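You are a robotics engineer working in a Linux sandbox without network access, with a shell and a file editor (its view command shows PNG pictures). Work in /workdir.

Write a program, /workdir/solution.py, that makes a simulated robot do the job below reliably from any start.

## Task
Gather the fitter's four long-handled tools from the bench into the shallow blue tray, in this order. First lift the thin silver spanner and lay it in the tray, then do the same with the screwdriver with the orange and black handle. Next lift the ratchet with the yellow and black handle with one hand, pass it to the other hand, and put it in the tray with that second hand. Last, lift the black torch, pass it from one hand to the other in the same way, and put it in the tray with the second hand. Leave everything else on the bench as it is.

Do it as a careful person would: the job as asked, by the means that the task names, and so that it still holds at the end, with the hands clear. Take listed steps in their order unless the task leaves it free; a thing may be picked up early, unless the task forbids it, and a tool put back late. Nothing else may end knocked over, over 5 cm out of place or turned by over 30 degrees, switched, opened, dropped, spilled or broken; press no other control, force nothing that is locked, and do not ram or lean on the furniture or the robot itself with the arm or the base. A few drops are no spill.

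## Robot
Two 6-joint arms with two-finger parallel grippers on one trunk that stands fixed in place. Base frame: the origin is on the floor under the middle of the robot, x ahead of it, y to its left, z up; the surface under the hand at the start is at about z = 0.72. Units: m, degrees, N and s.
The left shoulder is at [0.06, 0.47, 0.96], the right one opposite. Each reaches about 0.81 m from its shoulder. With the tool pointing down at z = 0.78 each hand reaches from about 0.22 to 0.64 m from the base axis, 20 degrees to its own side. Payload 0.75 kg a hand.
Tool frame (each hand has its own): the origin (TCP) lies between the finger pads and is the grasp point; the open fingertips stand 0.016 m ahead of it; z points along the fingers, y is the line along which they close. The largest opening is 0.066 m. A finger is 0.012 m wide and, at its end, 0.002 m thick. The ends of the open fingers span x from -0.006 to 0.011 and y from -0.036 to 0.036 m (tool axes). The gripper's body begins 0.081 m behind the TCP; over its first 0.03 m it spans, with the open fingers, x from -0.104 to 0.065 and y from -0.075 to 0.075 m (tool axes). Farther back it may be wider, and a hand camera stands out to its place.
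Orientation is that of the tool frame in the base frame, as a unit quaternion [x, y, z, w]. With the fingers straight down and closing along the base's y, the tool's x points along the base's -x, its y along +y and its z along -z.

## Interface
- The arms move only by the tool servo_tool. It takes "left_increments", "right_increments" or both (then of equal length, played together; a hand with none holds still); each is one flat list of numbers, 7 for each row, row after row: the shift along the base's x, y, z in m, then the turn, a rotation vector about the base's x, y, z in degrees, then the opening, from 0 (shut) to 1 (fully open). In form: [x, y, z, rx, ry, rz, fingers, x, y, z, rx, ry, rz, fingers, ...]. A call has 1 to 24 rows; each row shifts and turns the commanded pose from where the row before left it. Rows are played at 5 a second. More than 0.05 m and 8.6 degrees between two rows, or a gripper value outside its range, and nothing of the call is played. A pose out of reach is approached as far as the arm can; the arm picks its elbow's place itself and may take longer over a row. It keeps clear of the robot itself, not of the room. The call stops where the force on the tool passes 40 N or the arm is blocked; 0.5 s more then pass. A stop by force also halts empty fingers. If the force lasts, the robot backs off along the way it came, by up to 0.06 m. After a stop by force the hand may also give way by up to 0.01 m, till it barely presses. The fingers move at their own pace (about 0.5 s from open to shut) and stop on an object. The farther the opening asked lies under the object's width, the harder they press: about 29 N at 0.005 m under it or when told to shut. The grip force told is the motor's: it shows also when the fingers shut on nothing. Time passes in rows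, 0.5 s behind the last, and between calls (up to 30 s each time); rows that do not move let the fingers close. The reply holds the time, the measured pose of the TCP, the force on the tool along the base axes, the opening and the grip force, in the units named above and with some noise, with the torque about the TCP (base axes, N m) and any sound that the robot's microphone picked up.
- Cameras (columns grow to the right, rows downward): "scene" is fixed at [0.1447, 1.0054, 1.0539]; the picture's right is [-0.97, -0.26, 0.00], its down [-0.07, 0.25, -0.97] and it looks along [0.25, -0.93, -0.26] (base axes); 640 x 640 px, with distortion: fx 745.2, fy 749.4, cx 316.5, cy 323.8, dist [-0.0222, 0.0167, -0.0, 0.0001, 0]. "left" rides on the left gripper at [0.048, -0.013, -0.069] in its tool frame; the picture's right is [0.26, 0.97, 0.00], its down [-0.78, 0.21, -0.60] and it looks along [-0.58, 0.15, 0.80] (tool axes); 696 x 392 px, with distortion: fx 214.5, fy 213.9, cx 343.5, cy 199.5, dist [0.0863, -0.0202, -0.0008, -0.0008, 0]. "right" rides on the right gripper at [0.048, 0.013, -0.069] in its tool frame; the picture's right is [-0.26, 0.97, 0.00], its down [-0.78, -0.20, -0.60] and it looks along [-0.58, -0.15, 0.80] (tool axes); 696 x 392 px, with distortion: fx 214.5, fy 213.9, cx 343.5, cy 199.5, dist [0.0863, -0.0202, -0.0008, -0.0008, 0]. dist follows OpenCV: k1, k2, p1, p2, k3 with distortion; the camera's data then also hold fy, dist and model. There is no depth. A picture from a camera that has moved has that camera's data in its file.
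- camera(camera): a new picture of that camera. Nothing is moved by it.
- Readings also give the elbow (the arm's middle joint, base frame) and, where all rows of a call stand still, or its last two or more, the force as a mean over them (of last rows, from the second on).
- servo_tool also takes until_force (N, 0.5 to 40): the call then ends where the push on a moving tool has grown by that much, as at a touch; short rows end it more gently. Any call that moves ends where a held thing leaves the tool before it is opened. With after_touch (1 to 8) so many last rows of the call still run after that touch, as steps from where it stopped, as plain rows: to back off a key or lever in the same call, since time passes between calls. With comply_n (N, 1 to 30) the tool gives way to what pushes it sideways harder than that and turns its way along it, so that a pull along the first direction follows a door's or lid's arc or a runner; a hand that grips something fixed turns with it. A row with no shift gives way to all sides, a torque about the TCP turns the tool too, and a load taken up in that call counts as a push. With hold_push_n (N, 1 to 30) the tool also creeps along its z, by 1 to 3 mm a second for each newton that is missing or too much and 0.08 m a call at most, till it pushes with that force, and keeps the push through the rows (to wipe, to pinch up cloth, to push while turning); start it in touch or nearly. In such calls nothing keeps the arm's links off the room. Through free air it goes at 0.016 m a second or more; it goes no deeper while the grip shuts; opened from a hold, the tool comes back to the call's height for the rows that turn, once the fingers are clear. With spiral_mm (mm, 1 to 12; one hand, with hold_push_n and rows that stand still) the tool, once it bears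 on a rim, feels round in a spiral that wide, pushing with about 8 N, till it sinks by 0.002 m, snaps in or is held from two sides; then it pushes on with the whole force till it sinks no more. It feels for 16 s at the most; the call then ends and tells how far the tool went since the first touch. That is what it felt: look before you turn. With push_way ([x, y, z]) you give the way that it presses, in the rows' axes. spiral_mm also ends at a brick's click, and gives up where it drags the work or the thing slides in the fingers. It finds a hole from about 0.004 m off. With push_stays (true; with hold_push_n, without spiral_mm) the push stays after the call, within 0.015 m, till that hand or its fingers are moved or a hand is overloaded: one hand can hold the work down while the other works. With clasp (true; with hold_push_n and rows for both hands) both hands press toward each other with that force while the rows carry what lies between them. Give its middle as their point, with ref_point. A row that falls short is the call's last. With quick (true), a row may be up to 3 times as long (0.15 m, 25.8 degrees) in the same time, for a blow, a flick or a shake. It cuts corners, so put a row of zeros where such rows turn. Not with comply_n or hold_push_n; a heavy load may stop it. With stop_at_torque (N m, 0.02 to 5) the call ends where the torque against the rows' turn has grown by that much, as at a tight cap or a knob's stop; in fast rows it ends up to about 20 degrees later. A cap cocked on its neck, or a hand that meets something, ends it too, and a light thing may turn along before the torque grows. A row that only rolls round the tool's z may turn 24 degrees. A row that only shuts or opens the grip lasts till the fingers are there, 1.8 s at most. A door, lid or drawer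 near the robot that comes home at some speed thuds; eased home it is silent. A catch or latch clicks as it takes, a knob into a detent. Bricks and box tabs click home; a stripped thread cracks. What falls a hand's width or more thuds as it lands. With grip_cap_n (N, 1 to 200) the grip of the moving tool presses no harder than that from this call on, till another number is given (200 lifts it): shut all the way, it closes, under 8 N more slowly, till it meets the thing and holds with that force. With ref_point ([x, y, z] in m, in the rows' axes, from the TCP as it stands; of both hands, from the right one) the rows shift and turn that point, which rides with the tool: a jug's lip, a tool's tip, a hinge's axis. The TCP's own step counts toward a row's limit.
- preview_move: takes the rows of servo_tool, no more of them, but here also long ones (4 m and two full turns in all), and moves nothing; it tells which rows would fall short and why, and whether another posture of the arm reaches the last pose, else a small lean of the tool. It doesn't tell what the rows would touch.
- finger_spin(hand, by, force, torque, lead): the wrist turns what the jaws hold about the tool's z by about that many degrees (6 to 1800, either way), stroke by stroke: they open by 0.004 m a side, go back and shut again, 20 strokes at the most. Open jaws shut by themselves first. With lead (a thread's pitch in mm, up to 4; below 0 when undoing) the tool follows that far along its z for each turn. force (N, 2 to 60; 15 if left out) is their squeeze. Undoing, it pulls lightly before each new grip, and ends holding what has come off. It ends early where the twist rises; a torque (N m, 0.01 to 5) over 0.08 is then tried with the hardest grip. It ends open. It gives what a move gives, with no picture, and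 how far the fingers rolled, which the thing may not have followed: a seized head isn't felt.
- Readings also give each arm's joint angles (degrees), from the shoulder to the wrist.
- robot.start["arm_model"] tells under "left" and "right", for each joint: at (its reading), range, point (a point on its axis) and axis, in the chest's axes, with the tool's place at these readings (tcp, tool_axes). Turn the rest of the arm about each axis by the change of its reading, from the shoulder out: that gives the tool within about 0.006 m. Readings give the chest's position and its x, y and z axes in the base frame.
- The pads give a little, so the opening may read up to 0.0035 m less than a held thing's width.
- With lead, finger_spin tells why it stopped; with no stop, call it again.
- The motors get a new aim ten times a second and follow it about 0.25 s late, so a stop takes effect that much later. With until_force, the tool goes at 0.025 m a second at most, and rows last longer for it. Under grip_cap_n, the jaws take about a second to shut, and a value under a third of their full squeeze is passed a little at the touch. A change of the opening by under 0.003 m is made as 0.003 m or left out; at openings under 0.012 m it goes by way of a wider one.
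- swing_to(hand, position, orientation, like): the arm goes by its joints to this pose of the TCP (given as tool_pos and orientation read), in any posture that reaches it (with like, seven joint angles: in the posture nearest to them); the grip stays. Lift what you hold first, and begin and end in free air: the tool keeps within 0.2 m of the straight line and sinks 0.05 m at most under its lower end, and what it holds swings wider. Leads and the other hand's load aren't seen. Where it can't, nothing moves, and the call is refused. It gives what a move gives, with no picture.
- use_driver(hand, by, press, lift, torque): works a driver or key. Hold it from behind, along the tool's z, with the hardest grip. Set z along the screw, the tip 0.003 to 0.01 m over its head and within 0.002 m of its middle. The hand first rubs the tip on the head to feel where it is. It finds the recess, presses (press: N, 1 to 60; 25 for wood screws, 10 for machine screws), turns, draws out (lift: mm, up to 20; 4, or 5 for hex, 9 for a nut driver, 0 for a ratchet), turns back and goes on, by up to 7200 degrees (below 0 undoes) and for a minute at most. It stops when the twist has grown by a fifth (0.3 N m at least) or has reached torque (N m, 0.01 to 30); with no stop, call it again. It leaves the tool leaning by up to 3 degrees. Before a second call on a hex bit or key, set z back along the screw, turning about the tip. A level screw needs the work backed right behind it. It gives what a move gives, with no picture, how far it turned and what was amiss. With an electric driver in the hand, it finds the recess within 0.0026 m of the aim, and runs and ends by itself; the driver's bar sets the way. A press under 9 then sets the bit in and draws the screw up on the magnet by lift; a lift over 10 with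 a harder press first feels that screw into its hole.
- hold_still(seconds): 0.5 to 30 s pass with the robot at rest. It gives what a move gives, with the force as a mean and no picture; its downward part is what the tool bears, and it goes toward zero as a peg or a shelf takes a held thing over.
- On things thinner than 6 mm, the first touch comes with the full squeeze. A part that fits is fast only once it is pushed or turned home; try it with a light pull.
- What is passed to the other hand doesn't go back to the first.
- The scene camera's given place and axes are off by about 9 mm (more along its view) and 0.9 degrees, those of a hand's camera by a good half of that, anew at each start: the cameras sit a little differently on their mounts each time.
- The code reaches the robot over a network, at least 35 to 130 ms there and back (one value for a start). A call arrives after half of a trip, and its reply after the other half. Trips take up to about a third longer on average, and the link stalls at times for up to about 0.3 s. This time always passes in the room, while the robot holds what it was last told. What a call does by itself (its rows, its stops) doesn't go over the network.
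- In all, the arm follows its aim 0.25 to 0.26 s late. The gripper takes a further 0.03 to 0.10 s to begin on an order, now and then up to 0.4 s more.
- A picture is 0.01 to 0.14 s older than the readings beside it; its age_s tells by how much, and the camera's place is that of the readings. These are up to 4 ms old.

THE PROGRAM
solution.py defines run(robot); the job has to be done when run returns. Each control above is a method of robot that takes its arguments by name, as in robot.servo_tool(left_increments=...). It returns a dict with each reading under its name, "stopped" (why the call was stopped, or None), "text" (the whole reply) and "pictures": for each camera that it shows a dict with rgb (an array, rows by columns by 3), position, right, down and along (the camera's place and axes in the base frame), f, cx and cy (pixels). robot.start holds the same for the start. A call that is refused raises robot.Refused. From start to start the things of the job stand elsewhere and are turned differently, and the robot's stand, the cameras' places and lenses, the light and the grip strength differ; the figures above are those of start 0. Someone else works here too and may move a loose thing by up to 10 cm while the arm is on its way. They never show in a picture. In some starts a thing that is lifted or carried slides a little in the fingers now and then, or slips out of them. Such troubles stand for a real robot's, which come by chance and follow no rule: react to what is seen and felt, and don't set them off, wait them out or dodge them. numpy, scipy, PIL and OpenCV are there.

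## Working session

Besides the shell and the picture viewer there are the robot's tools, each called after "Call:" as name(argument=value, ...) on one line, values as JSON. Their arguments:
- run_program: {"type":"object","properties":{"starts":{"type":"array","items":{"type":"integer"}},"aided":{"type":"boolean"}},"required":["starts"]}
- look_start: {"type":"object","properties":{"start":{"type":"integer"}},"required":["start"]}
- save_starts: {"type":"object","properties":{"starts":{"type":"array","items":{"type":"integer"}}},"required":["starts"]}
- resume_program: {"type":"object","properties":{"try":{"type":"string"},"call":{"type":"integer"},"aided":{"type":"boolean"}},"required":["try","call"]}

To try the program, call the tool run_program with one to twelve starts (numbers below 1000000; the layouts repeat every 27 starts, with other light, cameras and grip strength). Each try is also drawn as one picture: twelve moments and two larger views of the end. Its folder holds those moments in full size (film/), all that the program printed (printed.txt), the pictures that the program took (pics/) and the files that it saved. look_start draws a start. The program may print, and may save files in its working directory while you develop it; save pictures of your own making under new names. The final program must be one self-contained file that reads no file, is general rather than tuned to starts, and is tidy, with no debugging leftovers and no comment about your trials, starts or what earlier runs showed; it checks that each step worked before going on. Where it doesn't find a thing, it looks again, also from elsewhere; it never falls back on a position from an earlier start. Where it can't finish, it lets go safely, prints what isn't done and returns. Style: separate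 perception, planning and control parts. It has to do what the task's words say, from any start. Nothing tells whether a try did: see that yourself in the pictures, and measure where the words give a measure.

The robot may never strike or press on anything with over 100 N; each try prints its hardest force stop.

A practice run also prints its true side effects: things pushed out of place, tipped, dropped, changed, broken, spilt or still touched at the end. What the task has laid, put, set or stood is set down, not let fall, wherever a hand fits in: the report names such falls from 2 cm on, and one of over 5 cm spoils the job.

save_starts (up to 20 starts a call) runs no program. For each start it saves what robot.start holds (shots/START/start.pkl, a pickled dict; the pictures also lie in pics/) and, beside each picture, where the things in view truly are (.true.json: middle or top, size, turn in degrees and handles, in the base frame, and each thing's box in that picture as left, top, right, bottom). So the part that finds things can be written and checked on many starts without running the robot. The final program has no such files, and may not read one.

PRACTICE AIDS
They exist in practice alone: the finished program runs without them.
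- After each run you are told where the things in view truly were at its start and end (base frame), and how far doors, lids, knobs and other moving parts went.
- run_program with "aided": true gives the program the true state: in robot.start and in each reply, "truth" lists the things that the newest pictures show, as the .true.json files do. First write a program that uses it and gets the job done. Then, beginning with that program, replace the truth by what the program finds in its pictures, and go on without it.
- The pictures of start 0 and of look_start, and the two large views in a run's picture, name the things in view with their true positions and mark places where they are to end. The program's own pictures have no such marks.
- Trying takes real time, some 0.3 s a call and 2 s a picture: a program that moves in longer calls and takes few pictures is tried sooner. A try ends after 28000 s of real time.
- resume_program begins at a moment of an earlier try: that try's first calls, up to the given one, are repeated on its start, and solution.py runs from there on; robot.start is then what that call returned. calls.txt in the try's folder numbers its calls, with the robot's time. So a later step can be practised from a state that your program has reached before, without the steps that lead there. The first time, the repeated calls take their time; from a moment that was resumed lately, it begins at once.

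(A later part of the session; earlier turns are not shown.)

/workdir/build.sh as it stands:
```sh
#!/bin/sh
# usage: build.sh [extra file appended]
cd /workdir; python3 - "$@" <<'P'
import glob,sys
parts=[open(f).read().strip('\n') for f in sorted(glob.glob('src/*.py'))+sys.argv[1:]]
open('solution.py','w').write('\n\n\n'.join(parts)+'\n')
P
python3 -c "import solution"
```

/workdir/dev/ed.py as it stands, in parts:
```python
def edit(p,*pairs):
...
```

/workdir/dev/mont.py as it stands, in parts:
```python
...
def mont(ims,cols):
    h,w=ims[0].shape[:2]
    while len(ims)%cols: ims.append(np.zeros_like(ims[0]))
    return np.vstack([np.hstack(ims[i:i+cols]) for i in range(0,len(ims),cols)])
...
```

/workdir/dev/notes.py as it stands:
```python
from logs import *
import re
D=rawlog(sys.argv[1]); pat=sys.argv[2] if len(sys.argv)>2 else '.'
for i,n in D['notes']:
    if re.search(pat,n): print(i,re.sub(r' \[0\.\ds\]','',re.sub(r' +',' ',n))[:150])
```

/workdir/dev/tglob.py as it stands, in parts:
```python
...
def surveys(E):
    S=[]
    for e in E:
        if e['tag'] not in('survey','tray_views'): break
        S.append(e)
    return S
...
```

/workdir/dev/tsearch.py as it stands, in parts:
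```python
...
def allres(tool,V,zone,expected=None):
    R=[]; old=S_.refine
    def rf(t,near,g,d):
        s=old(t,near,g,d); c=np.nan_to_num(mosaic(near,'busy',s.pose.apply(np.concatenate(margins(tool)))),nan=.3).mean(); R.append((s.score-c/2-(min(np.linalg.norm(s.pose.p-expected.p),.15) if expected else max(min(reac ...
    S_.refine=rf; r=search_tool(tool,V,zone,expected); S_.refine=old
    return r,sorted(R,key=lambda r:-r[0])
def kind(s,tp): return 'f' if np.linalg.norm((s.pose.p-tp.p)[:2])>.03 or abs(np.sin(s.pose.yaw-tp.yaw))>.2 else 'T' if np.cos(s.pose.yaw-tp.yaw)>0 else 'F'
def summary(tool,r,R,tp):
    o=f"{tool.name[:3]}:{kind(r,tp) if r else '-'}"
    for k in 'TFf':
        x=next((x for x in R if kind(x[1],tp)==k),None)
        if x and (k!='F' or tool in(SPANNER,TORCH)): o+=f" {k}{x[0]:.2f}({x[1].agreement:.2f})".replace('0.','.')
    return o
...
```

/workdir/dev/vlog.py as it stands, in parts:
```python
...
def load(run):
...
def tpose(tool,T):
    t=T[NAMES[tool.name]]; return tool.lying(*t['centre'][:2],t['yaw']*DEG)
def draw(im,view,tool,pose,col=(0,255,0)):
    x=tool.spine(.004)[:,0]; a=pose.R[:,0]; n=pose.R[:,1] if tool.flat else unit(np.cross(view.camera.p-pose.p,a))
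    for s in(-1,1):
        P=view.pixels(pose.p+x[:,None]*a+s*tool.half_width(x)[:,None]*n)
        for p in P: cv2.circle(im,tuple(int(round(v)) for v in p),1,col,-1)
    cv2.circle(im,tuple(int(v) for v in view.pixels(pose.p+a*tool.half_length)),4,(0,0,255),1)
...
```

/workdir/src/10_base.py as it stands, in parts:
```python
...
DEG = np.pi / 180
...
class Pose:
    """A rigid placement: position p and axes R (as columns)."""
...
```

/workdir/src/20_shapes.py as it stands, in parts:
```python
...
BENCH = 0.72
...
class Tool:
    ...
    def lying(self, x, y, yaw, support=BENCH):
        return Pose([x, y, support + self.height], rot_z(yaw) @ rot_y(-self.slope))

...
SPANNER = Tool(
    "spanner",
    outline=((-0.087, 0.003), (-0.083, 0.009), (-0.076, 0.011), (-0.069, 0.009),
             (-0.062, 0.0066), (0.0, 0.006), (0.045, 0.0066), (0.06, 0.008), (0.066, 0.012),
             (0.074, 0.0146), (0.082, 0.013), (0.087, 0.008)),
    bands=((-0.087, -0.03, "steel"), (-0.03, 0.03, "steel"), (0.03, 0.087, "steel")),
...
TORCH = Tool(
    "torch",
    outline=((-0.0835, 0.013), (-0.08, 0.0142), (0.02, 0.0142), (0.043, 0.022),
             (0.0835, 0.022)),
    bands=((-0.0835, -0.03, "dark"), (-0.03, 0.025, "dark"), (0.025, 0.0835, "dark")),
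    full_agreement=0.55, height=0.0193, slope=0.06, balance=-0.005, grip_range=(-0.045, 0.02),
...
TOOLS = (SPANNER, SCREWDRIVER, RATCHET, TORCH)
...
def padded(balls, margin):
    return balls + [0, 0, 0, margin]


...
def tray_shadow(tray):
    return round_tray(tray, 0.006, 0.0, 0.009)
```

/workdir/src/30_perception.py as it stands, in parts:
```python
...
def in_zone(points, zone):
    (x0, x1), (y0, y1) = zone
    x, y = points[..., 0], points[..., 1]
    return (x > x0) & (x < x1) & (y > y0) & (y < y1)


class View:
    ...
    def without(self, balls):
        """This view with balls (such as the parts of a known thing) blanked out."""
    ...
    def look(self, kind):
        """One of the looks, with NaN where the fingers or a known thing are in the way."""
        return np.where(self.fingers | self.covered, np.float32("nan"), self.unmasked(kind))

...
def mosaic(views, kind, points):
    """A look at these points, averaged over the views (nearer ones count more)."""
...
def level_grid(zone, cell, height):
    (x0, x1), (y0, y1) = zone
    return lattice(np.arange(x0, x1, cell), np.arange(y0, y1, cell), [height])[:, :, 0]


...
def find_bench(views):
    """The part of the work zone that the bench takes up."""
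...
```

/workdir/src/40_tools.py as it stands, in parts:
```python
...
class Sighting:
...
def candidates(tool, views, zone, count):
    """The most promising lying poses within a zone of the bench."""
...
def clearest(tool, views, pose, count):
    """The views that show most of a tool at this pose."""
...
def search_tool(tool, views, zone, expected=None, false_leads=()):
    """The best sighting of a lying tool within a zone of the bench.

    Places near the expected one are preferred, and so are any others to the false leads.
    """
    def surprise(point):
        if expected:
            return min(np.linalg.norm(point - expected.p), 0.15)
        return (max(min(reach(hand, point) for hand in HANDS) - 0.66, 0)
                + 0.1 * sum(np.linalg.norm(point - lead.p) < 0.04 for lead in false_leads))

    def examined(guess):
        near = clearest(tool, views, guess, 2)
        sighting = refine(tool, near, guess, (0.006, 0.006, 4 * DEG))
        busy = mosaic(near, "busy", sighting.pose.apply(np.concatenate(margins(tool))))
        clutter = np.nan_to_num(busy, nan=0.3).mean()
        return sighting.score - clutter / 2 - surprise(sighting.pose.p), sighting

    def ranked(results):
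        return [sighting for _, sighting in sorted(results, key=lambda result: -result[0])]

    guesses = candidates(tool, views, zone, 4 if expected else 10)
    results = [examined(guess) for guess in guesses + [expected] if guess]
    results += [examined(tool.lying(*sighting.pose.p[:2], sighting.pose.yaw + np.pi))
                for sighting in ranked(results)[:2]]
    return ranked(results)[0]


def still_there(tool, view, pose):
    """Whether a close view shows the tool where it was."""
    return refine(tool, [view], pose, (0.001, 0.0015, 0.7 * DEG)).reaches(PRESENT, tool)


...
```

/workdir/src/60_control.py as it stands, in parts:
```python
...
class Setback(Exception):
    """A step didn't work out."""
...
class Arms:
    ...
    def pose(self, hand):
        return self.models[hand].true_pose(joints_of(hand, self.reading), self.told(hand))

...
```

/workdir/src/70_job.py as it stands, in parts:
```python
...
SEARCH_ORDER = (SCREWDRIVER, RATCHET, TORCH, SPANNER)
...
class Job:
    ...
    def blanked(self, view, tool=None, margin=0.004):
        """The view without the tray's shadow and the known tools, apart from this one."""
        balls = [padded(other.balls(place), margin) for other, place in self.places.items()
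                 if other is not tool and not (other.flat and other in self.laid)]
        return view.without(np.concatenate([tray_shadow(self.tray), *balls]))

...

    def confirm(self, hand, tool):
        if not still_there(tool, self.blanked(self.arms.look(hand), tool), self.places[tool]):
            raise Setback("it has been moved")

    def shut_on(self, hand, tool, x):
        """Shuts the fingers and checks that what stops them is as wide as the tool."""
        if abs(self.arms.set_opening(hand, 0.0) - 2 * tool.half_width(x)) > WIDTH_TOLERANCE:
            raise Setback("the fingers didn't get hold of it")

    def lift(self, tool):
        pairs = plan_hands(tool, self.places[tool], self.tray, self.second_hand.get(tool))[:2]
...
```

```bash
cd /workdir/dev; cat tglob.py; cat tshow.py; cat logs.py; python tsearch.py 021_start71; python notes.py 021_start71 'search_tool|>>>>|====|still' | head -60
```

```text
from vlog import *
def gauge(D,tray,T):
    t=T['work tray']; y=t['yaw']*DEG; y+=np.pi*(np.cos(y-tray.yaw)<0); return tray@Pose([*t['centre'][:2],BENCH],rot_z(y)).inv()
def surveys(E):
    S=[]
    for e in E:
        if e['tag'] not in('survey','tray_views'): break
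        S.append(e)
    return S
if __name__=='__main__':
  for run in sys.argv[2:]:
    D,M,E,tray=load(run); S=surveys(E); V=[e['view'] for e in S]; T=S[-1]['T']
    for tool in SEARCH_ORDER:
        tp=tpose(tool,T)
        if tool.name in sys.argv[1]:
            G=candidates(tool,V,WORK_ZONE,5); out=[]
            for g in G+[tp,tool.lying(*tp.p[:2],tp.yaw+np.pi)]:
                near=clearest(tool,V,g,2); s=refine(tool,near,g,(.006,.006,4*DEG)); c=np.nan_to_num(mosaic(near,'busy',s.pose.apply(np.concatenate(margins(tool)))),nan=.3).mean()
                ok=np.linalg.norm(s.pose.p-tp.p)<.025; fl=np.cos(s.pose.yaw-tp.yaw)<0
                out.append(f"{('F' if fl else 'T') if ok else '(%.2f,%.2f)'%tuple(s.pose.p[:2])}{s.agreement:.2f}/{s.seen:.2f}/{c:.2f}")
            print(run[4:],tool.name[:5],' '.join(out[:5]),'|',' '.join(out[5:]))
        V=[v.without(padded(tool.balls(tp),.006)) for v in V]
from tsearch import *
ims=[]
for spec in sys.argv[1:]:
    run,idx=spec.split(':'); D,M,E,tray=load(run); Z=find_bench([e["view"] for e in surveys(E)])
    for e in E:
        if str(e['i']) not in idx.split(','): continue
        tool=BY[e['tool']]; tp=tpose(tool,e['T']); P={n:Pose(*v) for n,v in e['places'].items()}; ex=P.pop(tool.name,tp)
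        v=e['view'].without(np.concatenate([NO_BALLS]+[padded(BY[n].balls(p),.005) for n,p in P.items() if not(n=='spanner' and n in e['laid'])]))
        r,R=allres(tool,[v],zone_around(ex.p,.18,Z),ex); im=v.rgb[...,::-1].copy()
        for k,col in(('T',(0,255,0)),('f',(255,0,255))):
            x=next((x for x in R if kind(x[1],tp)==k),None)
            if x: draw(im,v,tool,x[1].pose,col); print(spec,e['i'],k,x[1].pose.p,round(x[1].agreement,2),round(x[1].seen,2),round(x[2],2))
        ims.append(im)
cv2.imwrite('a.png',mont(ims,2))
import sys,pickle; sys.path.insert(0,'/workdir')
import numpy as np,cv2,glob
from mont import mont
np.set_printoptions(linewidth=200,suppress=True,precision=3)
def rawlog(run):
    D=pickle.load(open(glob.glob(f'/workdir/runs/{run}*/log.pkl')[0] if '_' not in run else f'/workdir/runs/{run}/log.pkl','rb'))
    for e in D['log']:
        if 'pic' in e: e['pic']['rgb']=cv2.imdecode(e['pic']['rgb'],1)
    return D
def sheet(run,sel,cols=3,out='/workdir/dev/a.png',scale=.75):
    L=rawlog(run)['log']; ims=[]
    for i,e in enumerate(L):
        if 'pic' in e and sel(i,e):
            im=cv2.resize(e['pic']['rgb'][...,::-1],None,fx=scale,fy=scale,interpolation=cv2.INTER_AREA); cv2.putText(im,f"{i} {e['tag']} {e['hand']} {e.get('tool','')}",(5,im.shape[0]-8),0,.6,(0,255,255),2); ims.append(im)
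    cv2.imwrite(out,mont(ims,cols))
if __name__=='__main__': sheet(sys.argv[1],eval('lambda i,e:'+sys.argv[2]),*(int(a) for a in sys.argv[3:4]))
71 scr:T T.35(.64) f.08(.38) | rat:T T.39(.67) f.03(.45) | tor:T T.19(.56) F-.03(.39) f.01(.37) | spa:T T.32(.52) F.31(.53) f.06(.50) 7s
46 search_tool screwdriver 24 0.64/1.00 at [0.475 0.361 0.732] 0 [1.6s]
46 search_tool ratchet 24 0.67/1.00 at [0.469 0.202 0.732] 10 [1.8s]
46 search_tool torch 24 0.48/0.72 at [ 0.265 -0.271 0.74 ] 95 [1.1s]
46 search_tool spanner 24 0.52/1.00 at [ 0.47 -0.32 0.724] 101 [1.6s]
46 ==== spanner
48 search_tool spanner 1 0.60/1.00 at [ 0.468 -0.322 0.724] 101
50 still_there spanner True 0.50/0.81 at [ 0.469 -0.322 0.724] 101
54 still_there spanner True 0.50/0.79 at [ 0.467 -0.321 0.724] 101
56 >>>> fault ('torch', 'watch_tray')
72 search_tool spanner 1 0.56/1.00 at [ 0.345 -0.015 0.726] -64
72 ==== screwdriver
75 search_tool screwdriver 1 0.65/1.00 at [0.475 0.363 0.732] 0
77 still_there screwdriver True 0.57/1.00 at [0.475 0.362 0.732] -0
81 still_there screwdriver True 0.55/1.00 at [0.475 0.363 0.732] -0
100 search_tool screwdriver 1 0.58/0.81 at [ 0.374 -0.004 0.732] -65
100 ==== ratchet
104 search_tool ratchet 1 0.67/1.00 at [0.47 0.201 0.732] 9
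107 still_there ratchet True 0.60/0.68 at [0.47 0.201 0.732] 8
111 still_there ratchet True 0.60/0.67 at [0.469 0.201 0.732] 9
140 search_tool ratchet 1 0.56/0.92 at [ 0.33 -0.045 0.734] -66
140 ==== torch
142 search_tool torch 1 0.34/1.00 at [ 0.264 -0.275 0.739] -93
144 search_tool torch 1 0.51/0.71 at [ 0.256 -0.252 0.741] 93
146 search_tool torch 1 0.36/1.00 at [ 0.262 -0.243 0.739] 94
148 still_there torch False 0.16/0.78 at [ 0.26 -0.239 0.74 ] 93
148 >>>> The torch: it has been moved.
153 search_tool torch 1 0.36/1.00 at [ 0.261 -0.246 0.74 ] -93
155 search_tool torch 1 0.54/0.74 at [ 0.255 -0.213 0.741] 94
157 search_tool torch 1 0.36/1.00 at [ 0.261 -0.218 0.74 ] -93
159 still_there torch False 0.04/0.78 at [ 0.26 -0.202 0.739] 93
159 >>>> The torch: it has been moved.
164 search_tool torch 1 0.35/1.00 at [ 0.261 -0.204 0.739] -94
166 search_tool torch 1 0.53/0.82 at [ 0.256 -0.196 0.74 ] 94
168 search_tool torch 1 0.34/0.97 at [ 0.264 -0.183 0.74 ] 92
170 still_there torch False 0.16/0.77 at [ 0.26 -0.188 0.739] 93
170 >>>> The torch: it has been moved.
175 search_tool torch 1 0.37/1.00 at [ 0.262 -0.183 0.739] -94
177 search_tool torch 1 0.55/0.82 at [ 0.254 -0.179 0.74 ] 95
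179 still_there torch False 0.11/0.79 at [ 0.258 -0.178 0.739] 95
179 >>>> The torch: it has been moved.
184 search_tool torch 1 0.35/0.99 at [ 0.264 -0.184 0.739] 92
186 search_tool torch 1 0.55/0.86 at [ 0.254 -0.177 0.739] 95
188 still_there torch False 0.11/0.79 at [ 0.258 -0.176 0.739] 95
188 >>>> The torch: it has been moved.
193 search_tool torch 1 0.35/0.97 at [ 0.264 -0.175 0.739] 93
195 search_tool torch 1 0.55/0.87 at [ 0.253 -0.176 0.739] 95
197 still_there torch False 0.11/0.79 at [ 0.257 -0.175 0.739] 96
197 >>>> The torch: it has been moved.
202 search_tool torch 1 0.39/1.00 at [ 0.262 -0.189 0.738] 95
204 search_tool torch 1 0.54/0.86 at [ 0.254 -0.177 0.739] 95
206 still_there torch False 0.11/0.79 at [ 0.259 -0.176 0.739] 95
206 >>>> The torch: it has been moved.
211 search_tool torch 1 0.34/0.97 at [ 0.264 -0.177 0.739] 92
213 search_tool torch 1 0.55/0.87 at [ 0.253 -0.177 0.739] 95
215 still_there torch False 0.11/0.79 at [ 0.258 -0.176 0.739] 95
215 >>>> The torch: it has been moved.
215 >>>> Stopped: the torch couldn't be put in the tray.
219 >>>> Not seen in the tray: torch.
```

```bash
cd /workdir/dev; cat > t71.py <<'E'
from tsearch import *
run=sys.argv[1]
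D,M,E,tray=load(run); S=surveys(E); V=[e['view'] for e in S]; T=S[-1]["T"]; Z=find_bench(V); print(Z, len(V))
e=[e for e in E if e.get('tray')][0]
tray=Pose(*[e for e in E if e['tag'] not in('survey','tray_views')][0]['tray'])
balls=[tray_shadow(tray)]
for tool in SEARCH_ORDER:
    W=[v.without(np.concatenate(balls)) for v in V]
    tp=tpose(tool,T); r,R=allres(tool,W,Z)
    print(tool.name,tp.p,round(tp.yaw/DEG))
    if tool is TORCH:
        print([ (g.p[:2].round(3),round(g.yaw/DEG)) for g in candidates(tool,W,Z,14)])
        for sc,s,c in R: print('  ',kind(s,tp),round(sc,2),s.pose.p[:2],round(s.pose.yaw/DEG),round(s.agreement,2),round(s.seen,2),round(c,2))
        g=level_grid(Z,.002,BENCH+tool.height)
        ims=[np.nan_to_num(mosaic(W,k,g),nan=.25) for k in('dark','busy')]
        cv2.imwrite('a.png',(np.concatenate(ims,0)[::-1,::-1]*255).astype(np.uint8))
    balls.append(padded(tool.balls(r.pose),.01))
E
python t71.py 021_start71; grep -n "def tray_shadow" -A12 ../src/*.py; grep -n "ZONE" ../src/10_base.py ../src/20_shapes.py
```

```text
[(np.float64(0.28000000000000014), np.float64(0.7200000000000005)), (np.float64(-0.57), np.float64(0.7600000000000012))] 24
screwdriver [0.48  0.356 0.732] 0
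ratchet [0.471 0.195 0.732] 9
torch [0.518 0.545 0.739] -4
[(array([0.508, 0.538]), 175), (array([ 0.5 , -0.57]), 175), (array([0.72 , 0.742]), 0), (array([0.612, 0.754]), -5), (array([ 0.28 , -0.478]), 90), (array([ 0.28, -0.31]), 85), (array([ 0.38, -0.57]), -175), (array([ 0.336, -0.57 ]), 5), (array([0.448, 0.354]), -170), (array([ 0.28 , -0.366]), 90), (array([0.584, 0.494]), -70), (array([ 0.28 , -0.166]), -90), (array([ 0.28 , -0.134]), 90), (array([0.48 , 0.202]), 20)]
   T 0.19 [0.51  0.551] -3 0.56 1.0 0.33
   f 0.01 [ 0.266 -0.471] 95 0.37 0.74 0.22
   F -0.03 [0.513 0.55 ] 170 0.39 1.0 0.43
   f -0.05 [ 0.265 -0.362] 95 0.35 1.0 0.39
   f -0.06 [ 0.501 -0.582] -178 0.31 1.0 0.34
   f -0.1 [ 0.269 -0.314] 89 0.31 1.0 0.4
   f -0.1 [0.454 0.348] -172 0.07 0.31 0.12
   f -0.1 [ 0.267 -0.468] -93 0.24 1.0 0.29
   f -0.12 [ 0.386 -0.581] -179 0.25 0.99 0.32
   f -0.18 [ 0.336 -0.578] -2 0.17 0.95 0.31
   f -0.27 [0.733 0.751] -1 0.16 0.81 0.33
   f -0.3 [0.606 0.758] 2 0.14 0.92 0.48
spanner [ 0.464 -0.32   0.724] 102
../src/20_shapes.py:169:def tray_shadow(tray):
../src/20_shapes.py-170-    return round_tray(tray, 0.006, 0.0, 0.009)
../src/20_shapes.py:6:WORK_ZONE = ((0.14, 0.72), (-0.68, 0.82))
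../src/20_shapes.py:7:MID_ZONE = ((0.28, 0.66), (-0.5, 0.66))
```

View /workdir/dev/a.png

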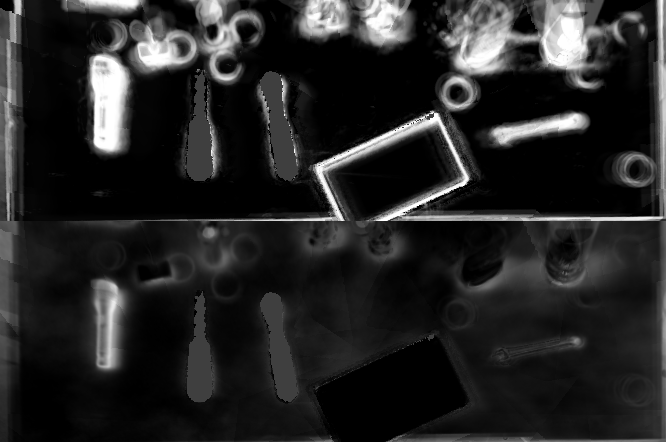

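```bash
cd /workdir/dev; cat > tedge.py <<'E'
import json,glob,numpy as np,pickle
for s in range(27):
    T={}
    for f in glob.glob(f'../shots/{s}/pics/*.true.json'):
        d=json.load(open(f)); d=d if isinstance(d,list) else d.get('things',d)
        for t in d:
            T.setdefault(t['name'],{}).update(t)
    if s==0: print([(k,{a:b for a,b in v.items() if a!='box'}) for k,v in T.items() if 'centre' not in v or 'bench' in k])
    print(s,*[f"{k[:4]} {T[k]['centre'][0]:.3f},{T[k]['centre'][1]:.2f}/{T[k]['yaw']:.0f}" for k in('work tray','spanner','cross screwdriver','ratchet','torch') if k in T])
E
python tedge.py; grep -n "full_agreement\|^SPANNER\|^TORCH\|^RATCHET\|^SCREWDRIVER" -A1 ../src/20_shapes.py | head -40
```

```text
[('right bench drawer', {'name': 'right bench drawer', 'centre': [0.395, -0.207, 0.594], 'handles': [[0.23, -0.207, 0.61]], 'moves': 'slides', 'axis': [-1.0, 0.0, 0.0], 'now': 0.0, 'shut_open': [0.0, 0.34]}), ('left bench drawer', {'name': 'left bench drawer', 'centre': [0.395, 0.387, 0.594], 'handles': [[0.23, 0.387, 0.61]], 'moves': 'slides', 'axis': [-1.0, 0.0, 0.0], 'now': 0.0, 'shut_open': [0.0, 0.34]})]
0 work 0.369,-0.11/51 span 0.320,-0.41/111 cros 0.466,0.28/-156 ratc 0.490,0.11/-14 torc 0.464,0.49/80
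1 work 0.395,-0.14/158 span 0.438,-0.38/-62 cros 0.546,0.17/-94 ratc 0.374,0.18/-162 torc 0.315,0.38/72
2 work 0.409,-0.17/-1 span 0.368,-0.44/-175 cros 0.430,0.22/0 ratc 0.315,0.08/-56 torc 0.462,0.41/-128
3 work 0.347,-0.15/3 span 0.254,-0.43/89 cros 0.419,0.34/98 ratc 0.340,0.03/-51 torc 0.262,0.44/-62
4 work 0.365,-0.26/13 span 0.380,-0.47/148 cros 0.327,0.19/92 ratc 0.348,-0.04/34 torc 0.355,0.40/-144
5 work 0.297,-0.08/87 span 0.451,-0.23/86 cros 0.357,0.21/-176 ratc 0.531,0.08/95 torc 0.402,0.38/19
6 work 0.322,-0.05/109 span 0.352,-0.29/164 cros 0.362,0.36/-15 ratc 0.348,0.20/29 torc 0.421,0.57/157
7 work 0.301,-0.06/-14 span 0.291,-0.35/-168 cros 0.380,0.36/0 ratc 0.429,0.20/10 torc 0.390,0.61/52
8 work 0.339,-0.11/-1 span 0.384,-0.46/58 cros 0.338,0.18/-102 ratc 0.484,0.15/54 torc 0.411,0.45/175
9 work 0.370,0.05/-161 span 0.395,-0.29/115 cros 0.330,0.40/-36 ratc 0.448,0.27/173 torc 0.388,0.67/113
10 work 0.332,-0.17/-106 span 0.355,-0.42/116 cros 0.297,0.30/-84 ratc 0.414,0.17/-97 torc 0.375,0.48/-143
11 work 0.358,-0.04/159 span 0.345,-0.31/-10 cros 0.380,0.34/0 ratc 0.419,0.21/-47 torc 0.414,0.58/-162
12 work 0.372,-0.02/179 span 0.311,-0.26/-166 cros 0.283,0.36/176 ratc 0.492,0.19/-11 torc 0.293,0.58/103
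13 work 0.358,-0.00/177 span 0.292,-0.26/-155 cros 0.477,0.30/0 ratc 0.426,0.18/39 torc 0.458,0.39/-159
14 work 0.314,-0.17/111 span 0.418,-0.45/85 cros 0.456,0.38/111 ratc 0.397,0.18/-171 torc 0.330,0.46/76
15 work 0.300,-0.21/25 span 0.324,-0.48/-14 cros 0.458,0.25/86 ratc 0.324,0.13/-77 torc 0.363,0.45/170
16 work 0.346,0.02/-146 span 0.405,-0.29/11 cros 0.381,0.38/17 ratc 0.504,0.25/-176 torc 0.292,0.56/169
17 work 0.370,-0.03/114 span 0.464,-0.32/102 cros 0.480,0.36/0 ratc 0.471,0.20/9 torc 0.518,0.55/-4
18 work 0.325,-0.09/180 span 0.341,-0.32/132 cros 0.279,0.48/-88 ratc 0.330,0.16/-96 torc 0.454,0.60/-131
19 work 0.411,-0.14/-107 span 0.430,-0.33/-179 cros 0.470,0.23/21 ratc 0.489,0.11/-161 torc 0.373,0.35/161
20 work 0.444,0.01/-179 span 0.492,-0.35/121 cros 0.413,0.33/122 ratc 0.410,0.14/1 torc 0.550,0.42/-102
21 work 0.356,-0.12/-161 span 0.452,-0.46/111 cros 0.346,0.30/-1 ratc 0.325,0.09/-6 torc 0.348,0.41/-18
22 work 0.295,-0.06/175 span 0.306,-0.40/-28 cros 0.246,0.24/78 ratc 0.425,0.16/90 torc 0.286,0.46/128
23 work 0.396,-0.17/26 span 0.340,-0.49/-102 cros 0.360,0.24/164 ratc 0.381,0.04/156 torc 0.442,0.45/-29
24 work 0.466,0.12/135 span 0.307,-0.19/102 cros 0.502,0.38/168 ratc 0.549,0.30/-179 torc 0.354,0.58/171
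25 work 0.330,0.09/116 span 0.405,-0.27/-25 cros 0.307,0.39/89 ratc 0.517,0.30/-5 torc 0.443,0.63/-50
26 work 0.449,-0.17/-90 span 0.476,-0.45/-108 cros 0.408,0.19/-178 ratc 0.441,0.06/5 torc 0.358,0.31/55
36:    full_agreement: float   # how well a clear picture of it matches the outline and the bands
37-    height: float       # of its axis above what it lies on, at x = 0
--
78:SPANNER = Tool(
79-    "spanner",
--
84:    full_agreement=0.5, height=0.004, slope=0.0, balance=0.003, grip_range=(-0.04, 0.04),
85-    pass_grips=(), flat=True)
86:SCREWDRIVER = Tool(
87-    "screwdriver",
--
93:    full_agreement=0.62, height=0.012, slope=-0.04, balance=-0.045, grip_range=(-0.085, -0.006),
94-    pass_grips=(-0.064, -0.028))
95:RATCHET = Tool(
96-    "ratchet",
--
103:    full_agreement=0.61, height=0.012, slope=0.0, balance=0.043, grip_range=(0.015, 0.062),
104-    pass_grips=(0.02, 0.05), must_pass=True)
105:TORCH = Tool(
106-    "torch",
--
110:    full_agreement=0.55, height=0.0193, slope=0.06, balance=-0.005, grip_range=(-0.045, 0.02),
111-    pass_grips=(0.012, -0.021), must_pass=True)
```

```bash
cd /workdir/dev; python - <<'E'
import os; os.chdir('/workdir')
import sys; sys.path.insert(0,'dev')
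from ed import edit
edit('src/40_tools.py',
('''    """The best sighting of a lying tool within a zone of the bench.
''','''    """The best sighting of a lying tool whose middle is within a zone of the bench.
'''),
('''        busy = mosaic(near, "busy",''','''        if not in_zone(sighting.pose.p, zone):
            sighting.agreement = 0.0
        busy = mosaic(near, "busy",'''),
(('''    def ranked(results):''','''

def still_there'''),'''    guesses = candidates(tool, views, zone, 4 if expected else 10)
    results = [examined(guess) for guess in guesses + [expected] if guess]
    results += [examined(tool.lying(*sighting.pose.p[:2], sighting.pose.yaw + np.pi))
                for _, sighting in results]
    return max(results, key=lambda result: result[0])[1]
'''))
E
cat dev/ed.py 2>/dev/null || cat ed.py; sed -n 178,215p ../src/40_tools.py
```

```text
def edit(p,*pairs):
    p='/workdir/'+p; s=open(p).read()
    for a,b in pairs:
        if isinstance(a,tuple):
            i=s.index(a[0]); j=s.index(a[1],i); s=s[:i]+b+s[j:]
        else:
            assert s.count(a)==1,(p,a,s.count(a)); s=s.replace(a,b)
    open(p,'w').write(s)
    """The best sighting of a lying tool whose middle is within a zone of the bench.

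    Places near the expected one are preferred, and so are any others to the false leads.
    """
    def surprise(point):
        if expected:
            return min(np.linalg.norm(point - expected.p), 0.15)
        return (max(min(reach(hand, point) for hand in HANDS) - 0.66, 0)
                + 0.1 * sum(np.linalg.norm(point - lead.p) < 0.04 for lead in false_leads))

    def examined(guess):
        near = clearest(tool, views, guess, 2)
        sighting = refine(tool, near, guess, (0.006, 0.006, 4 * DEG))
        if not in_zone(sighting.pose.p, zone):
            sighting.agreement = 0.0
        busy = mosaic(near, "busy", sighting.pose.apply(np.concatenate(margins(tool))))
        clutter = np.nan_to_num(busy, nan=0.3).mean()
        return sighting.score - clutter / 2 - surprise(sighting.pose.p), sighting

    guesses = candidates(tool, views, zone, 4 if expected else 10)
    results = [examined(guess) for guess in guesses + [expected] if guess]
    results += [examined(tool.lying(*sighting.pose.p[:2], sighting.pose.yaw + np.pi))
                for _, sighting in results]
    return max(results, key=lambda result: result[0])[1]


def still_there(tool, view, pose):
    """Whether a close view shows the tool where it was."""
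    return refine(tool, [view], pose, (0.001, 0.0015, 0.7 * DEG)).reaches(PRESENT, tool)


def fit_offered(tool, view, pose, x):
    """The sighting, from above, of a tool held level at x; it may have slid or swung there."""
    grip = Pose(pose.apply([x, 0, 0]))
    guesses = [grip @ Pose(R=rot_z(swing)) @ grip.inv() @ pose
               for swing in np.arange(-60, 61, 15) * DEG]
    best = max((refine(tool, [view], guess, (0.008, 0.008, 5 * DEG)) for guess in guesses),
               key=lambda sighting: sighting.score)
```

```bash
cd /workdir/dev; python - <<'E'
from ed import edit
edit('src/40_tools.py',
('''            sighting.agreement = 0.0
''','''            return -np.inf, replace(sighting, agreement=0.0)
'''))
edit('src/70_job.py',
(('''    def confirm(self, hand, tool):''','''    def shut_on'''),'''    def confirm(self, hand, tool):
        """Checks that the tool is still at its place; a place that fails twice is given up."""
        place, leads = self.places[tool], self.false_leads[tool]
        if not still_there(tool, self.blanked(self.arms.look(hand), tool), place):
            if any(np.linalg.norm(place.p - lead.p) < 0.06 for lead in leads):
                del self.places[tool]
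            leads.append(place)
            raise Setback("it has been moved")

'''))
E
cd ..; ./build.sh; cd dev
cat > tsearch2.py <<'E'
# survey search as the job does it
from tsearch import *
def allres2(tool,V,zone):
    r,R=allres(tool,V,zone); return r,[x for x in R if in_zone(x[1].pose.p,zone)]
for run in sys.argv[1:]:
  try:
    D,M,E,tray=load(run); S=surveys(E); V=[e['view'] for e in S]; T=S[-1]["T"]; out=[]; t=time.time(); Z=find_bench(V)
    tray=Pose(*[e for e in E if e['tag'] not in('survey','tray_views')][0]['tray']); balls=[tray_shadow(tray)]; m=1
    for tool in SEARCH_ORDER:
        W=[v.without(np.concatenate(balls)) for v in V]
        tp=tpose(tool,T); r,R=allres2(tool,W,Z); out.append(summary(tool,r,R,tp)); m=min(m,r.pose.p[0]-Z[0][0])
        balls.append(padded(tool.balls(r.pose),.01))
    print(run[9:],' | '.join(out),f'edge {Z[0][0]:.2f} tray {tray.p[0]-Z[0][0]:.2f} tool {m:.2f}',flush=True)
  except Exception as x: print(run,repr(x))
E
R=$(cd ../runs; ls -d 01[3-9]_* 02*_* | grep -v '018_start42\|018_start52'); echo $R > runs.txt
export OMP_NUM_THREADS=1 OPENBLAS_NUM_THREADS=1; time (echo $R | xargs -n 7 -P 2 python tsearch2.py > ts2.out); sort -n ts2.out
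```

```text
3 scr:T T.40(.65) f.08(.36) | rat:T T.31(.60) f.01(.33) | tor:T T.29(.58) F.09(.42) f-.13(.33) | spa:T T.29(.50) F.26(.50) f.03(.33) edge 0.18 tray 0.17 tool 0.08
7 scr:T T.23(.62) f.02(.42) | rat:T T.20(.59) f.01(.36) | tor:T T.17(.50) F-.04(.34) f-.13(.27) | spa:F T.33(.57) F.34(.58) f.03(.31) edge 0.19 tray 0.12 tool 0.11
9 scr:T T.38(.67) f-.04(.39) | rat:T T.31(.67) f.02(.41) | tor:T T.24(.56) F.02(.36) f-.23(.15) | spa:T T.27(.51) F.26(.51) f.05(.36) edge 0.23 tray 0.15 tool 0.10
12 scr:T T.29(.66) f-.01(.35) | rat:T T.31(.64) f-.03(.30) | tor:T T.32(.58) F.07(.39) f-.21(.20) | spa:F T.26(.50) F.27(.51) f.04(.34) edge 0.19 tray 0.19 tool 0.10
13 scr:T T.36(.64) f.08(.39) | rat:T T.47(.69) f.02(.42) | tor:T T.25(.58) F.00(.39) f-.04(.36) | spa:F T.23(.49) F.25(.50) f-.00(.39) edge 0.23 tray 0.13 tool 0.07
14 scr:T T.35(.61) f.06(.40) | rat:T T.30(.62) f-.05(.35) | tor:T T.31(.56) F.07(.37) f-.10(.33) | spa:T T.26(.50) F.25(.49) f.01(.34) edge 0.22 tray 0.09 tool 0.11
15 scr:T T.33(.64) f.07(.39) | rat:T T.35(.64) f.13(.49) | tor:T T.23(.57) F-.02(.36) f-.03(.36) | spa:T T.21(.45) F.21(.45) f.05(.54) edge 0.18 tray 0.12 tool 0.14
16 scr:T T.23(.58) f-.01(.40) | rat:T T.19(.60) f-.03(.41) | tor:T T.13(.48) F.02(.39) | spa:T T.27(.49) F.25(.49) f.03(.40) edge 0.23 tray 0.12 tool 0.07
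17 scr:T T.37(.67) f.06(.38) | rat:T T.35(.66) f-.04(.43) | tor:T T.18(.58) F-.04(.41) f-.17(.18) | spa:T T.31(.51) F.29(.51) f.06(.52) edge 0.28 tray 0.09 tool 0.19
18 scr:T T.39(.63) f-.02(.28) | rat:T T.20(.57) f.01(.34) | tor:T T.22(.56) F.01(.36) f-.12(.25) | spa:T T.25(.46) F.25(.46) f.04(.39) edge 0.18 tray 0.15 tool 0.10
19 scr:T T.30(.63) f-.03(.34) | rat:T T.33(.65) f-.02(.40) | tor:T T.13(.56) F.00(.42) f-.08(.14) | spa:T T.31(.56) F.23(.49) f.01(.39) edge 0.28 tray 0.13 tool 0.10
20 scr:T T.46(.68) f.06(.41) | rat:T T.25(.57) f-.10(.03) | tor:T T.06(.59) F.00(.42) f-.16(.13) | spa:F T.22(.43) F.23(.45) f.02(.37) edge 0.28 tray 0.17 tool 0.14
21 scr:T T.36(.65) f-.04(.33) | rat:T T.15(.56) f-.07(.18) | tor:T T.24(.57) F.05(.42) f-.06(.15) | spa:T T.28(.52) F.26(.50) f.07(.41) edge 0.23 tray 0.13 tool 0.10
22 scr:T T.39(.62) f-.11(.18) | rat:T T.36(.61) f.07(.51) | tor:T T.30(.59) F.10(.42) f-.05(.42) | spa:T T.18(.40) F.14(.38) f.03(.31) edge 0.18 tray 0.13 tool 0.07
23 scr:T T.35(.66) f.00(.34) | rat:T T.27(.63) f.06(.44) | tor:T T.28(.60) F.06(.40) f-.29(.21) | spa:T T.26(.51) F.24(.48) f.10(.40) edge 0.23 tray 0.17 tool 0.11
24 scr:T T.15(.53) f-.11(.11) | rat:T T.18(.58) f-.03(.44) | tor:T T.10(.50) F-.03(.39) f-.14(.09) | spa:F T.16(.46) F.17(.46) f.05(.31) edge 0.28 tray 0.19 tool 0.03
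25 scr:T T.44(.65) f.04(.35) | rat:T T.21(.60) f.06(.44) | tor:T T.21(.53) F.05(.38) f-.00(.38) | spa:T T.32(.52) F.29(.51) f.05(.38) edge 0.22 tray 0.11 tool 0.08
26 scr:T T.29(.62) f-.02(.31) | rat:T T.34(.62) f-.00(.40) | tor:T T.28(.60) F-.04(.39) f-.14(.17) | spa:T T.21(.43) F.20(.42) f.02(.39) edge 0.28 tray 0.17 tool 0.09
28 scr:T T.38(.64) f.06(.37) | rat:T T.36(.66) f.03(.45) | tor:T T.30(.59) F.05(.40) f-.17(.17) | spa:T T.23(.43) F.19(.40) f.01(.39) edge 0.23 tray 0.17 tool 0.09
29 scr:T T.33(.64) f-.13(.08) | rat:T T.16(.47) f-.00(.39) | tor:T T.20(.53) F.01(.34) f-.16(.20) | spa:F T.19(.47) F.20(.48) f.00(.32) edge 0.23 tray 0.18 tool 0.09
31 scr:T T.39(.63) f-.01(.35) | rat:T T.27(.64) f-.08(.22) | tor:T T.29(.54) F.03(.33) f-.14(.09) | spa:T T.30(.52) F.29(.51) f.03(.52) edge 0.23 tray 0.14 tool 0.10
32 scr:T T.36(.67) f-.03(.29) | rat:T T.22(.61) f.03(.44) | tor:T T.19(.56) F-.07(.36) f-.15(.26) | spa:T T.29(.52) F.17(.41) f.05(.46) edge 0.23 tray 0.07 tool 0.13
33 scr:T T.22(.62) f.04(.45) | rat:T T.36(.65) f-.04(.35) | tor:T T.22(.55) F.10(.45) f-.19(.31) | spa:T T.25(.51) F.21(.48) f.06(.45) edge 0.18 tray 0.14 tool 0.17
35 scr:T T.40(.64) f.05(.34) | rat:T T.42(.68) f.04(.36) | tor:T T.22(.57) F.06(.39) f-.18(.19) | spa:T T.05(.36) F.03(.36) f.01(.58) edge 0.23 tray 0.12 tool 0.12
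37 scr:T T.39(.63) f.04(.37) | rat:T T.40(.65) f.07(.38) | tor:T T.21(.54) F.01(.37) f-.19(.14) | spa:T T.33(.54) F.32(.52) f.06(.44) edge 0.18 tray 0.15 tool 0.12
38 scr:T T.34(.64) f-.01(.42) | rat:T T.43(.66) f.12(.48) | tor:T T.19(.54) F.04(.38) f-.15(.25) | spa:T T.14(.39) F.12(.37) f.05(.40) edge 0.17 tray 0.19 tool 0.18
42 scr:T T.30(.62) f.07(.36) | rat:T T.28(.70) f.06(.34) | tor:T T.22(.54) F-.00(.35) f-.07(.37) | spa:T T.24(.48) F.19(.43) f.04(.55) edge 0.18 tray 0.13 tool 0.14
47 scr:T T.33(.61) f-.04(.35) | rat:T T.31(.61) f-.07(.11) | tor:T T.14(.53) F-.01(.40) f-.06(.14) | spa:F T.25(.46) F.25(.47) f.05(.36) edge 0.28 tray 0.17 tool 0.13
49 scr:T T.34(.55) f-.08(.29) | rat:T T.39(.66) f.04(.47) | tor:T T.28(.57) F.04(.37) f-.07(.38) | spa:T T.23(.44) F.17(.40) f.05(.35) edge 0.18 tray 0.12 tool 0.07
51 scr:T T.23(.58) f-.02(.45) | rat:T T.23(.59) f-.08(.40) | tor:T T.12(.54) F.04(.44) f-.20(.27) | spa:F T.13(.44) F.15(.44) f.04(.30) edge 0.28 tray 0.19 tool 0.03
52 scr:T T.41(.63) f.09(.41) | rat:T T.25(.62) f.05(.44) | tor:T T.24(.54) F.07(.43) f-.23(.06) | spa:T T.30(.50) F.24(.47) f.05(.44) edge 0.23 tray 0.10 tool 0.07
54 scr:T T.33(.63) f-.05(.30) | rat:T T.34(.63) f.10(.41) | tor:T T.35(.58) F.11(.40) f-.14(.25) | spa:F T.20(.44) F.23(.47) f-.04(.32) edge 0.23 tray 0.15 tool 0.10
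55 scr:T T.35(.66) f.06(.37) | rat:T T.25(.57) f.05(.47) | tor:T T.33(.60) F.01(.33) | spa:T T.31(.51) F.28(.49) f-.02(.29) edge 0.23 tray 0.17 tool 0.08
56 scr:T T.36(.65) f-.05(.33) | rat:T T.22(.50) f.00(.38) | tor:T T.30(.57) F.08(.39) f-.03(.39) | spa:F T.19(.44) F.22(.46) f.07(.43) edge 0.23 tray 0.18 tool 0.09
57 scr:T T.37(.61) f.10(.36) | rat:T T.24(.62) f.03(.37) | tor:T T.29(.58) F.03(.37) f-.05(.35) | spa:T T.29(.50) F.25(.47) f.05(.34) edge 0.18 tray 0.17 tool 0.08
58 scr:T T.44(.67) f-.02(.30) | rat:T T.20(.61) f-.02(.39) | tor:T T.18(.53) F.01(.37) f-.15(.13) | spa:F T.24(.47) F.25(.48) f.09(.43) edge 0.23 tray 0.14 tool 0.10
59 scr:T T.32(.65) f-.03(.29) | rat:T T.10(.57) f-.04(.12) | tor:T T.24(.57) F.00(.38) f-.27(-.01) | spa:T T.29(.51) F.27(.50) f.06(.49) edge 0.22 tray 0.08 tool 0.14
60 scr:T T.26(.62) f.06(.46) | rat:T T.31(.65) f.01(.41) | tor:T T.23(.56) F.03(.37) f-.16(.26) | spa:T T.29(.53) F.24(.48) f.09(.42) edge 0.18 tray 0.15 tool 0.17
61 scr:T T.21(.60) f-.05(.25) | rat:T T.29(.64) f.02(.33) | tor:T T.20(.51) F-.00(.34) f-.20(.24) | spa:F T.29(.54) F.32(.56) f.02(.43) edge 0.19 tray 0.12 tool 0.12
62 scr:T T.35(.63) f.01(.33) | rat:T T.33(.63) f.05(.38) | tor:T T.20(.55) F-.01(.38) f.00(.40) | spa:T T.10(.38) F.08(.39) f.04(.47) edge 0.23 tray 0.12 tool 0.11
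63 scr:T T.32(.64) f.01(.43) | rat:T T.34(.64) f.05(.42) | tor:T T.20(.56) F.04(.41) f-.21(.28) | spa:T T.33(.53) F.30(.51) f.04(.35) edge 0.23 tray 0.14 tool 0.10
64 scr:T T.37(.61) f.05(.39) | rat:T T.40(.64) f.08(.38) | tor:T T.25(.55) F.06(.39) f-.21(.23) | spa:T T.26(.46) F.25(.45) f.02(.31) edge 0.18 tray 0.15 tool 0.12
65 scr:T T.32(.64) f.03(.42) | rat:T T.39(.67) f.07(.48) | tor:T T.17(.52) F.02(.35) f-.16(.02) | spa:T T.17(.40) F.17(.39) f.07(.41) edge 0.18 tray 0.18 tool 0.17
66 scr:T T.28(.65) f-.02(.38) | rat:T T.32(.64) f.04(.42) | tor:T T.24(.56) F.00(.37) f-.18(.28) | spa:F T.31(.53) F.32(.54) f.03(.32) edge 0.19 tray 0.19 tool 0.10
67 scr:T T.31(.64) f.03(.35) | rat:T T.45(.70) f.03(.39) | tor:T T.19(.59) F.00(.39) f-.03(.40) | spa:T T.21(.50) F.20(.48) f.04(.34) edge 0.23 tray 0.13 tool 0.06
68 scr:T T.42(.65) f.08(.36) | rat:T T.27(.63) f.01(.39) | tor:T T.27(.54) F.07(.37) f-.19(.12) | spa:F T.30(.50) F.30(.50) f.04(.33) edge 0.23 tray 0.09 tool 0.10
69 scr:T T.34(.61) f.10(.41) | rat:T T.22(.60) f.05(.34) | tor:T T.16(.49) F-.01(.35) f-.07(.41) | spa:T T.20(.47) F.16(.43) f.07(.58) edge 0.18 tray 0.13 tool 0.15
70 scr:T T.29(.59) f.01(.42) | rat:T T.24(.62) f-.02(.43) | tor:T T.02(.34) F.00(.39) f-.17(.38) | spa:T T.28(.50) F.25(.49) f.03(.36) edge 0.23 tray 0.12 tool 0.07
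71 scr:T T.35(.64) f.08(.38) | rat:T T.39(.67) f.03(.45) | tor:T T.19(.56) F-.03(.39) f-.07(.15) | spa:T T.32(.52) F.31(.53) f.06(.50) edge 0.28 tray 0.09 tool 0.19
72 scr:T T.42(.65) f.09(.36) | rat:T T.27(.54) f.01(.34) | tor:T T.23(.56) F.01(.35) f-.06(.13) | spa:T T.34(.55) F.31(.51) f.04(.34) edge 0.19 tray 0.14 tool 0.09
73 scr:T T.30(.63) f.02(.39) | rat:T T.38(.68) f-.02(.41) | tor:T T.13(.54) F-.07(.38) f-.07(.11) | spa:F T.18(.44) F.20(.44) f.00(.53) edge 0.28 tray 0.13 tool 0.10
78 scr:T T.25(.60) f-.04(.44) | rat:T T.23(.58) f-.06(.42) | tor:T T.17(.54) F-.00(.36) f-.06(.27) | spa:T T.20(.50) F.13(.44) f.04(.31) edge 0.28 tray 0.19 tool 0.03
105 scr:T T.23(.59) f.00(.46) | rat:T T.25(.59) f.00(.42) | tor:T T.23(.56) F-.00(.37) f-.08(.27) | spa:F T.14(.44) F.17(.46) f.06(.46) edge 0.28 tray 0.19 tool 0.03
real	5m48.020s
user	10m46.251s
sys	0m3.899s
```

```bash
cd /workdir/dev; cat > tfs.py <<'E'
from tsearch import *
ims=[]
for run in sys.argv[1:]:
    D,M,E,tray=load(run); S=surveys(E); V=[e['view'] for e in S]; T=S[-1]["T"]; Z=find_bench(V)
    tray=Pose(*[e for e in E if e['tag'] not in('survey','tray_views')][0]['tray']); balls=[tray_shadow(tray)]+[padded(t.balls(tpose(t,T)),.012) for t in TOOLS[1:]]
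    W=[v.without(np.concatenate(balls)) for v in V]; tool=SPANNER; tp=tpose(tool,T)
    r,R=allres(tool,W,Z); R=[x for x in R if in_zone(x[1].pose.p,Z)]
    f=next(x for x in R if kind(x[1],tp)=='f'); t=next(x for x in R if kind(x[1],tp)!='f')
    print(run,Z,f[1].pose.p,round(f[1].pose.yaw/DEG),round(f[1].agreement,2),round(f[1].seen,2),round(f[2],2),'true',t[1].pose.p,round(t[1].agreement,2),round(t[1].seen,2),round(t[2],2))
    v=clearest(tool,W,f[1].pose,1)[0]; im=v.rgb[...,::-1].copy(); draw(im,v,tool,f[1].pose,(255,0,255)); ims.append(im)
cv2.imwrite('a.png',mont(ims,2))
E
python tfs.py 014_start35 016_start15 016_start17 021_start69
```

```text
014_start35 [(np.float64(0.2300000000000001), np.float64(0.7200000000000005)), (np.float64(-0.5199999999999999), np.float64(0.8100000000000013))] [0.493 0.119 0.724] -127 0.47 0.43 0.23 true [ 0.393 -0.459  0.724] 0.36 1.0 0.21
016_start15 [(np.float64(0.18000000000000005), np.float64(0.7200000000000005)), (np.float64(-0.57), np.float64(0.7600000000000012))] [0.657 0.302 0.724] -87 0.32 1.0 0.16 true [ 0.331 -0.477  0.724] 0.45 1.0 0.07
016_start17 [(np.float64(0.28000000000000014), np.float64(0.7200000000000005)), (np.float64(-0.57), np.float64(0.7600000000000012))] [0.462 0.221 0.724] -173 0.32 0.9 0.14 true [ 0.47  -0.322  0.724] 0.51 1.0 0.01
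021_start69 [(np.float64(0.18000000000000005), np.float64(0.7200000000000005)), (np.float64(-0.57), np.float64(0.7600000000000012))] [0.36  0.428 0.724] -2 0.45 0.52 0.12 true [ 0.336 -0.479  0.724] 0.47 0.89 0.07
```

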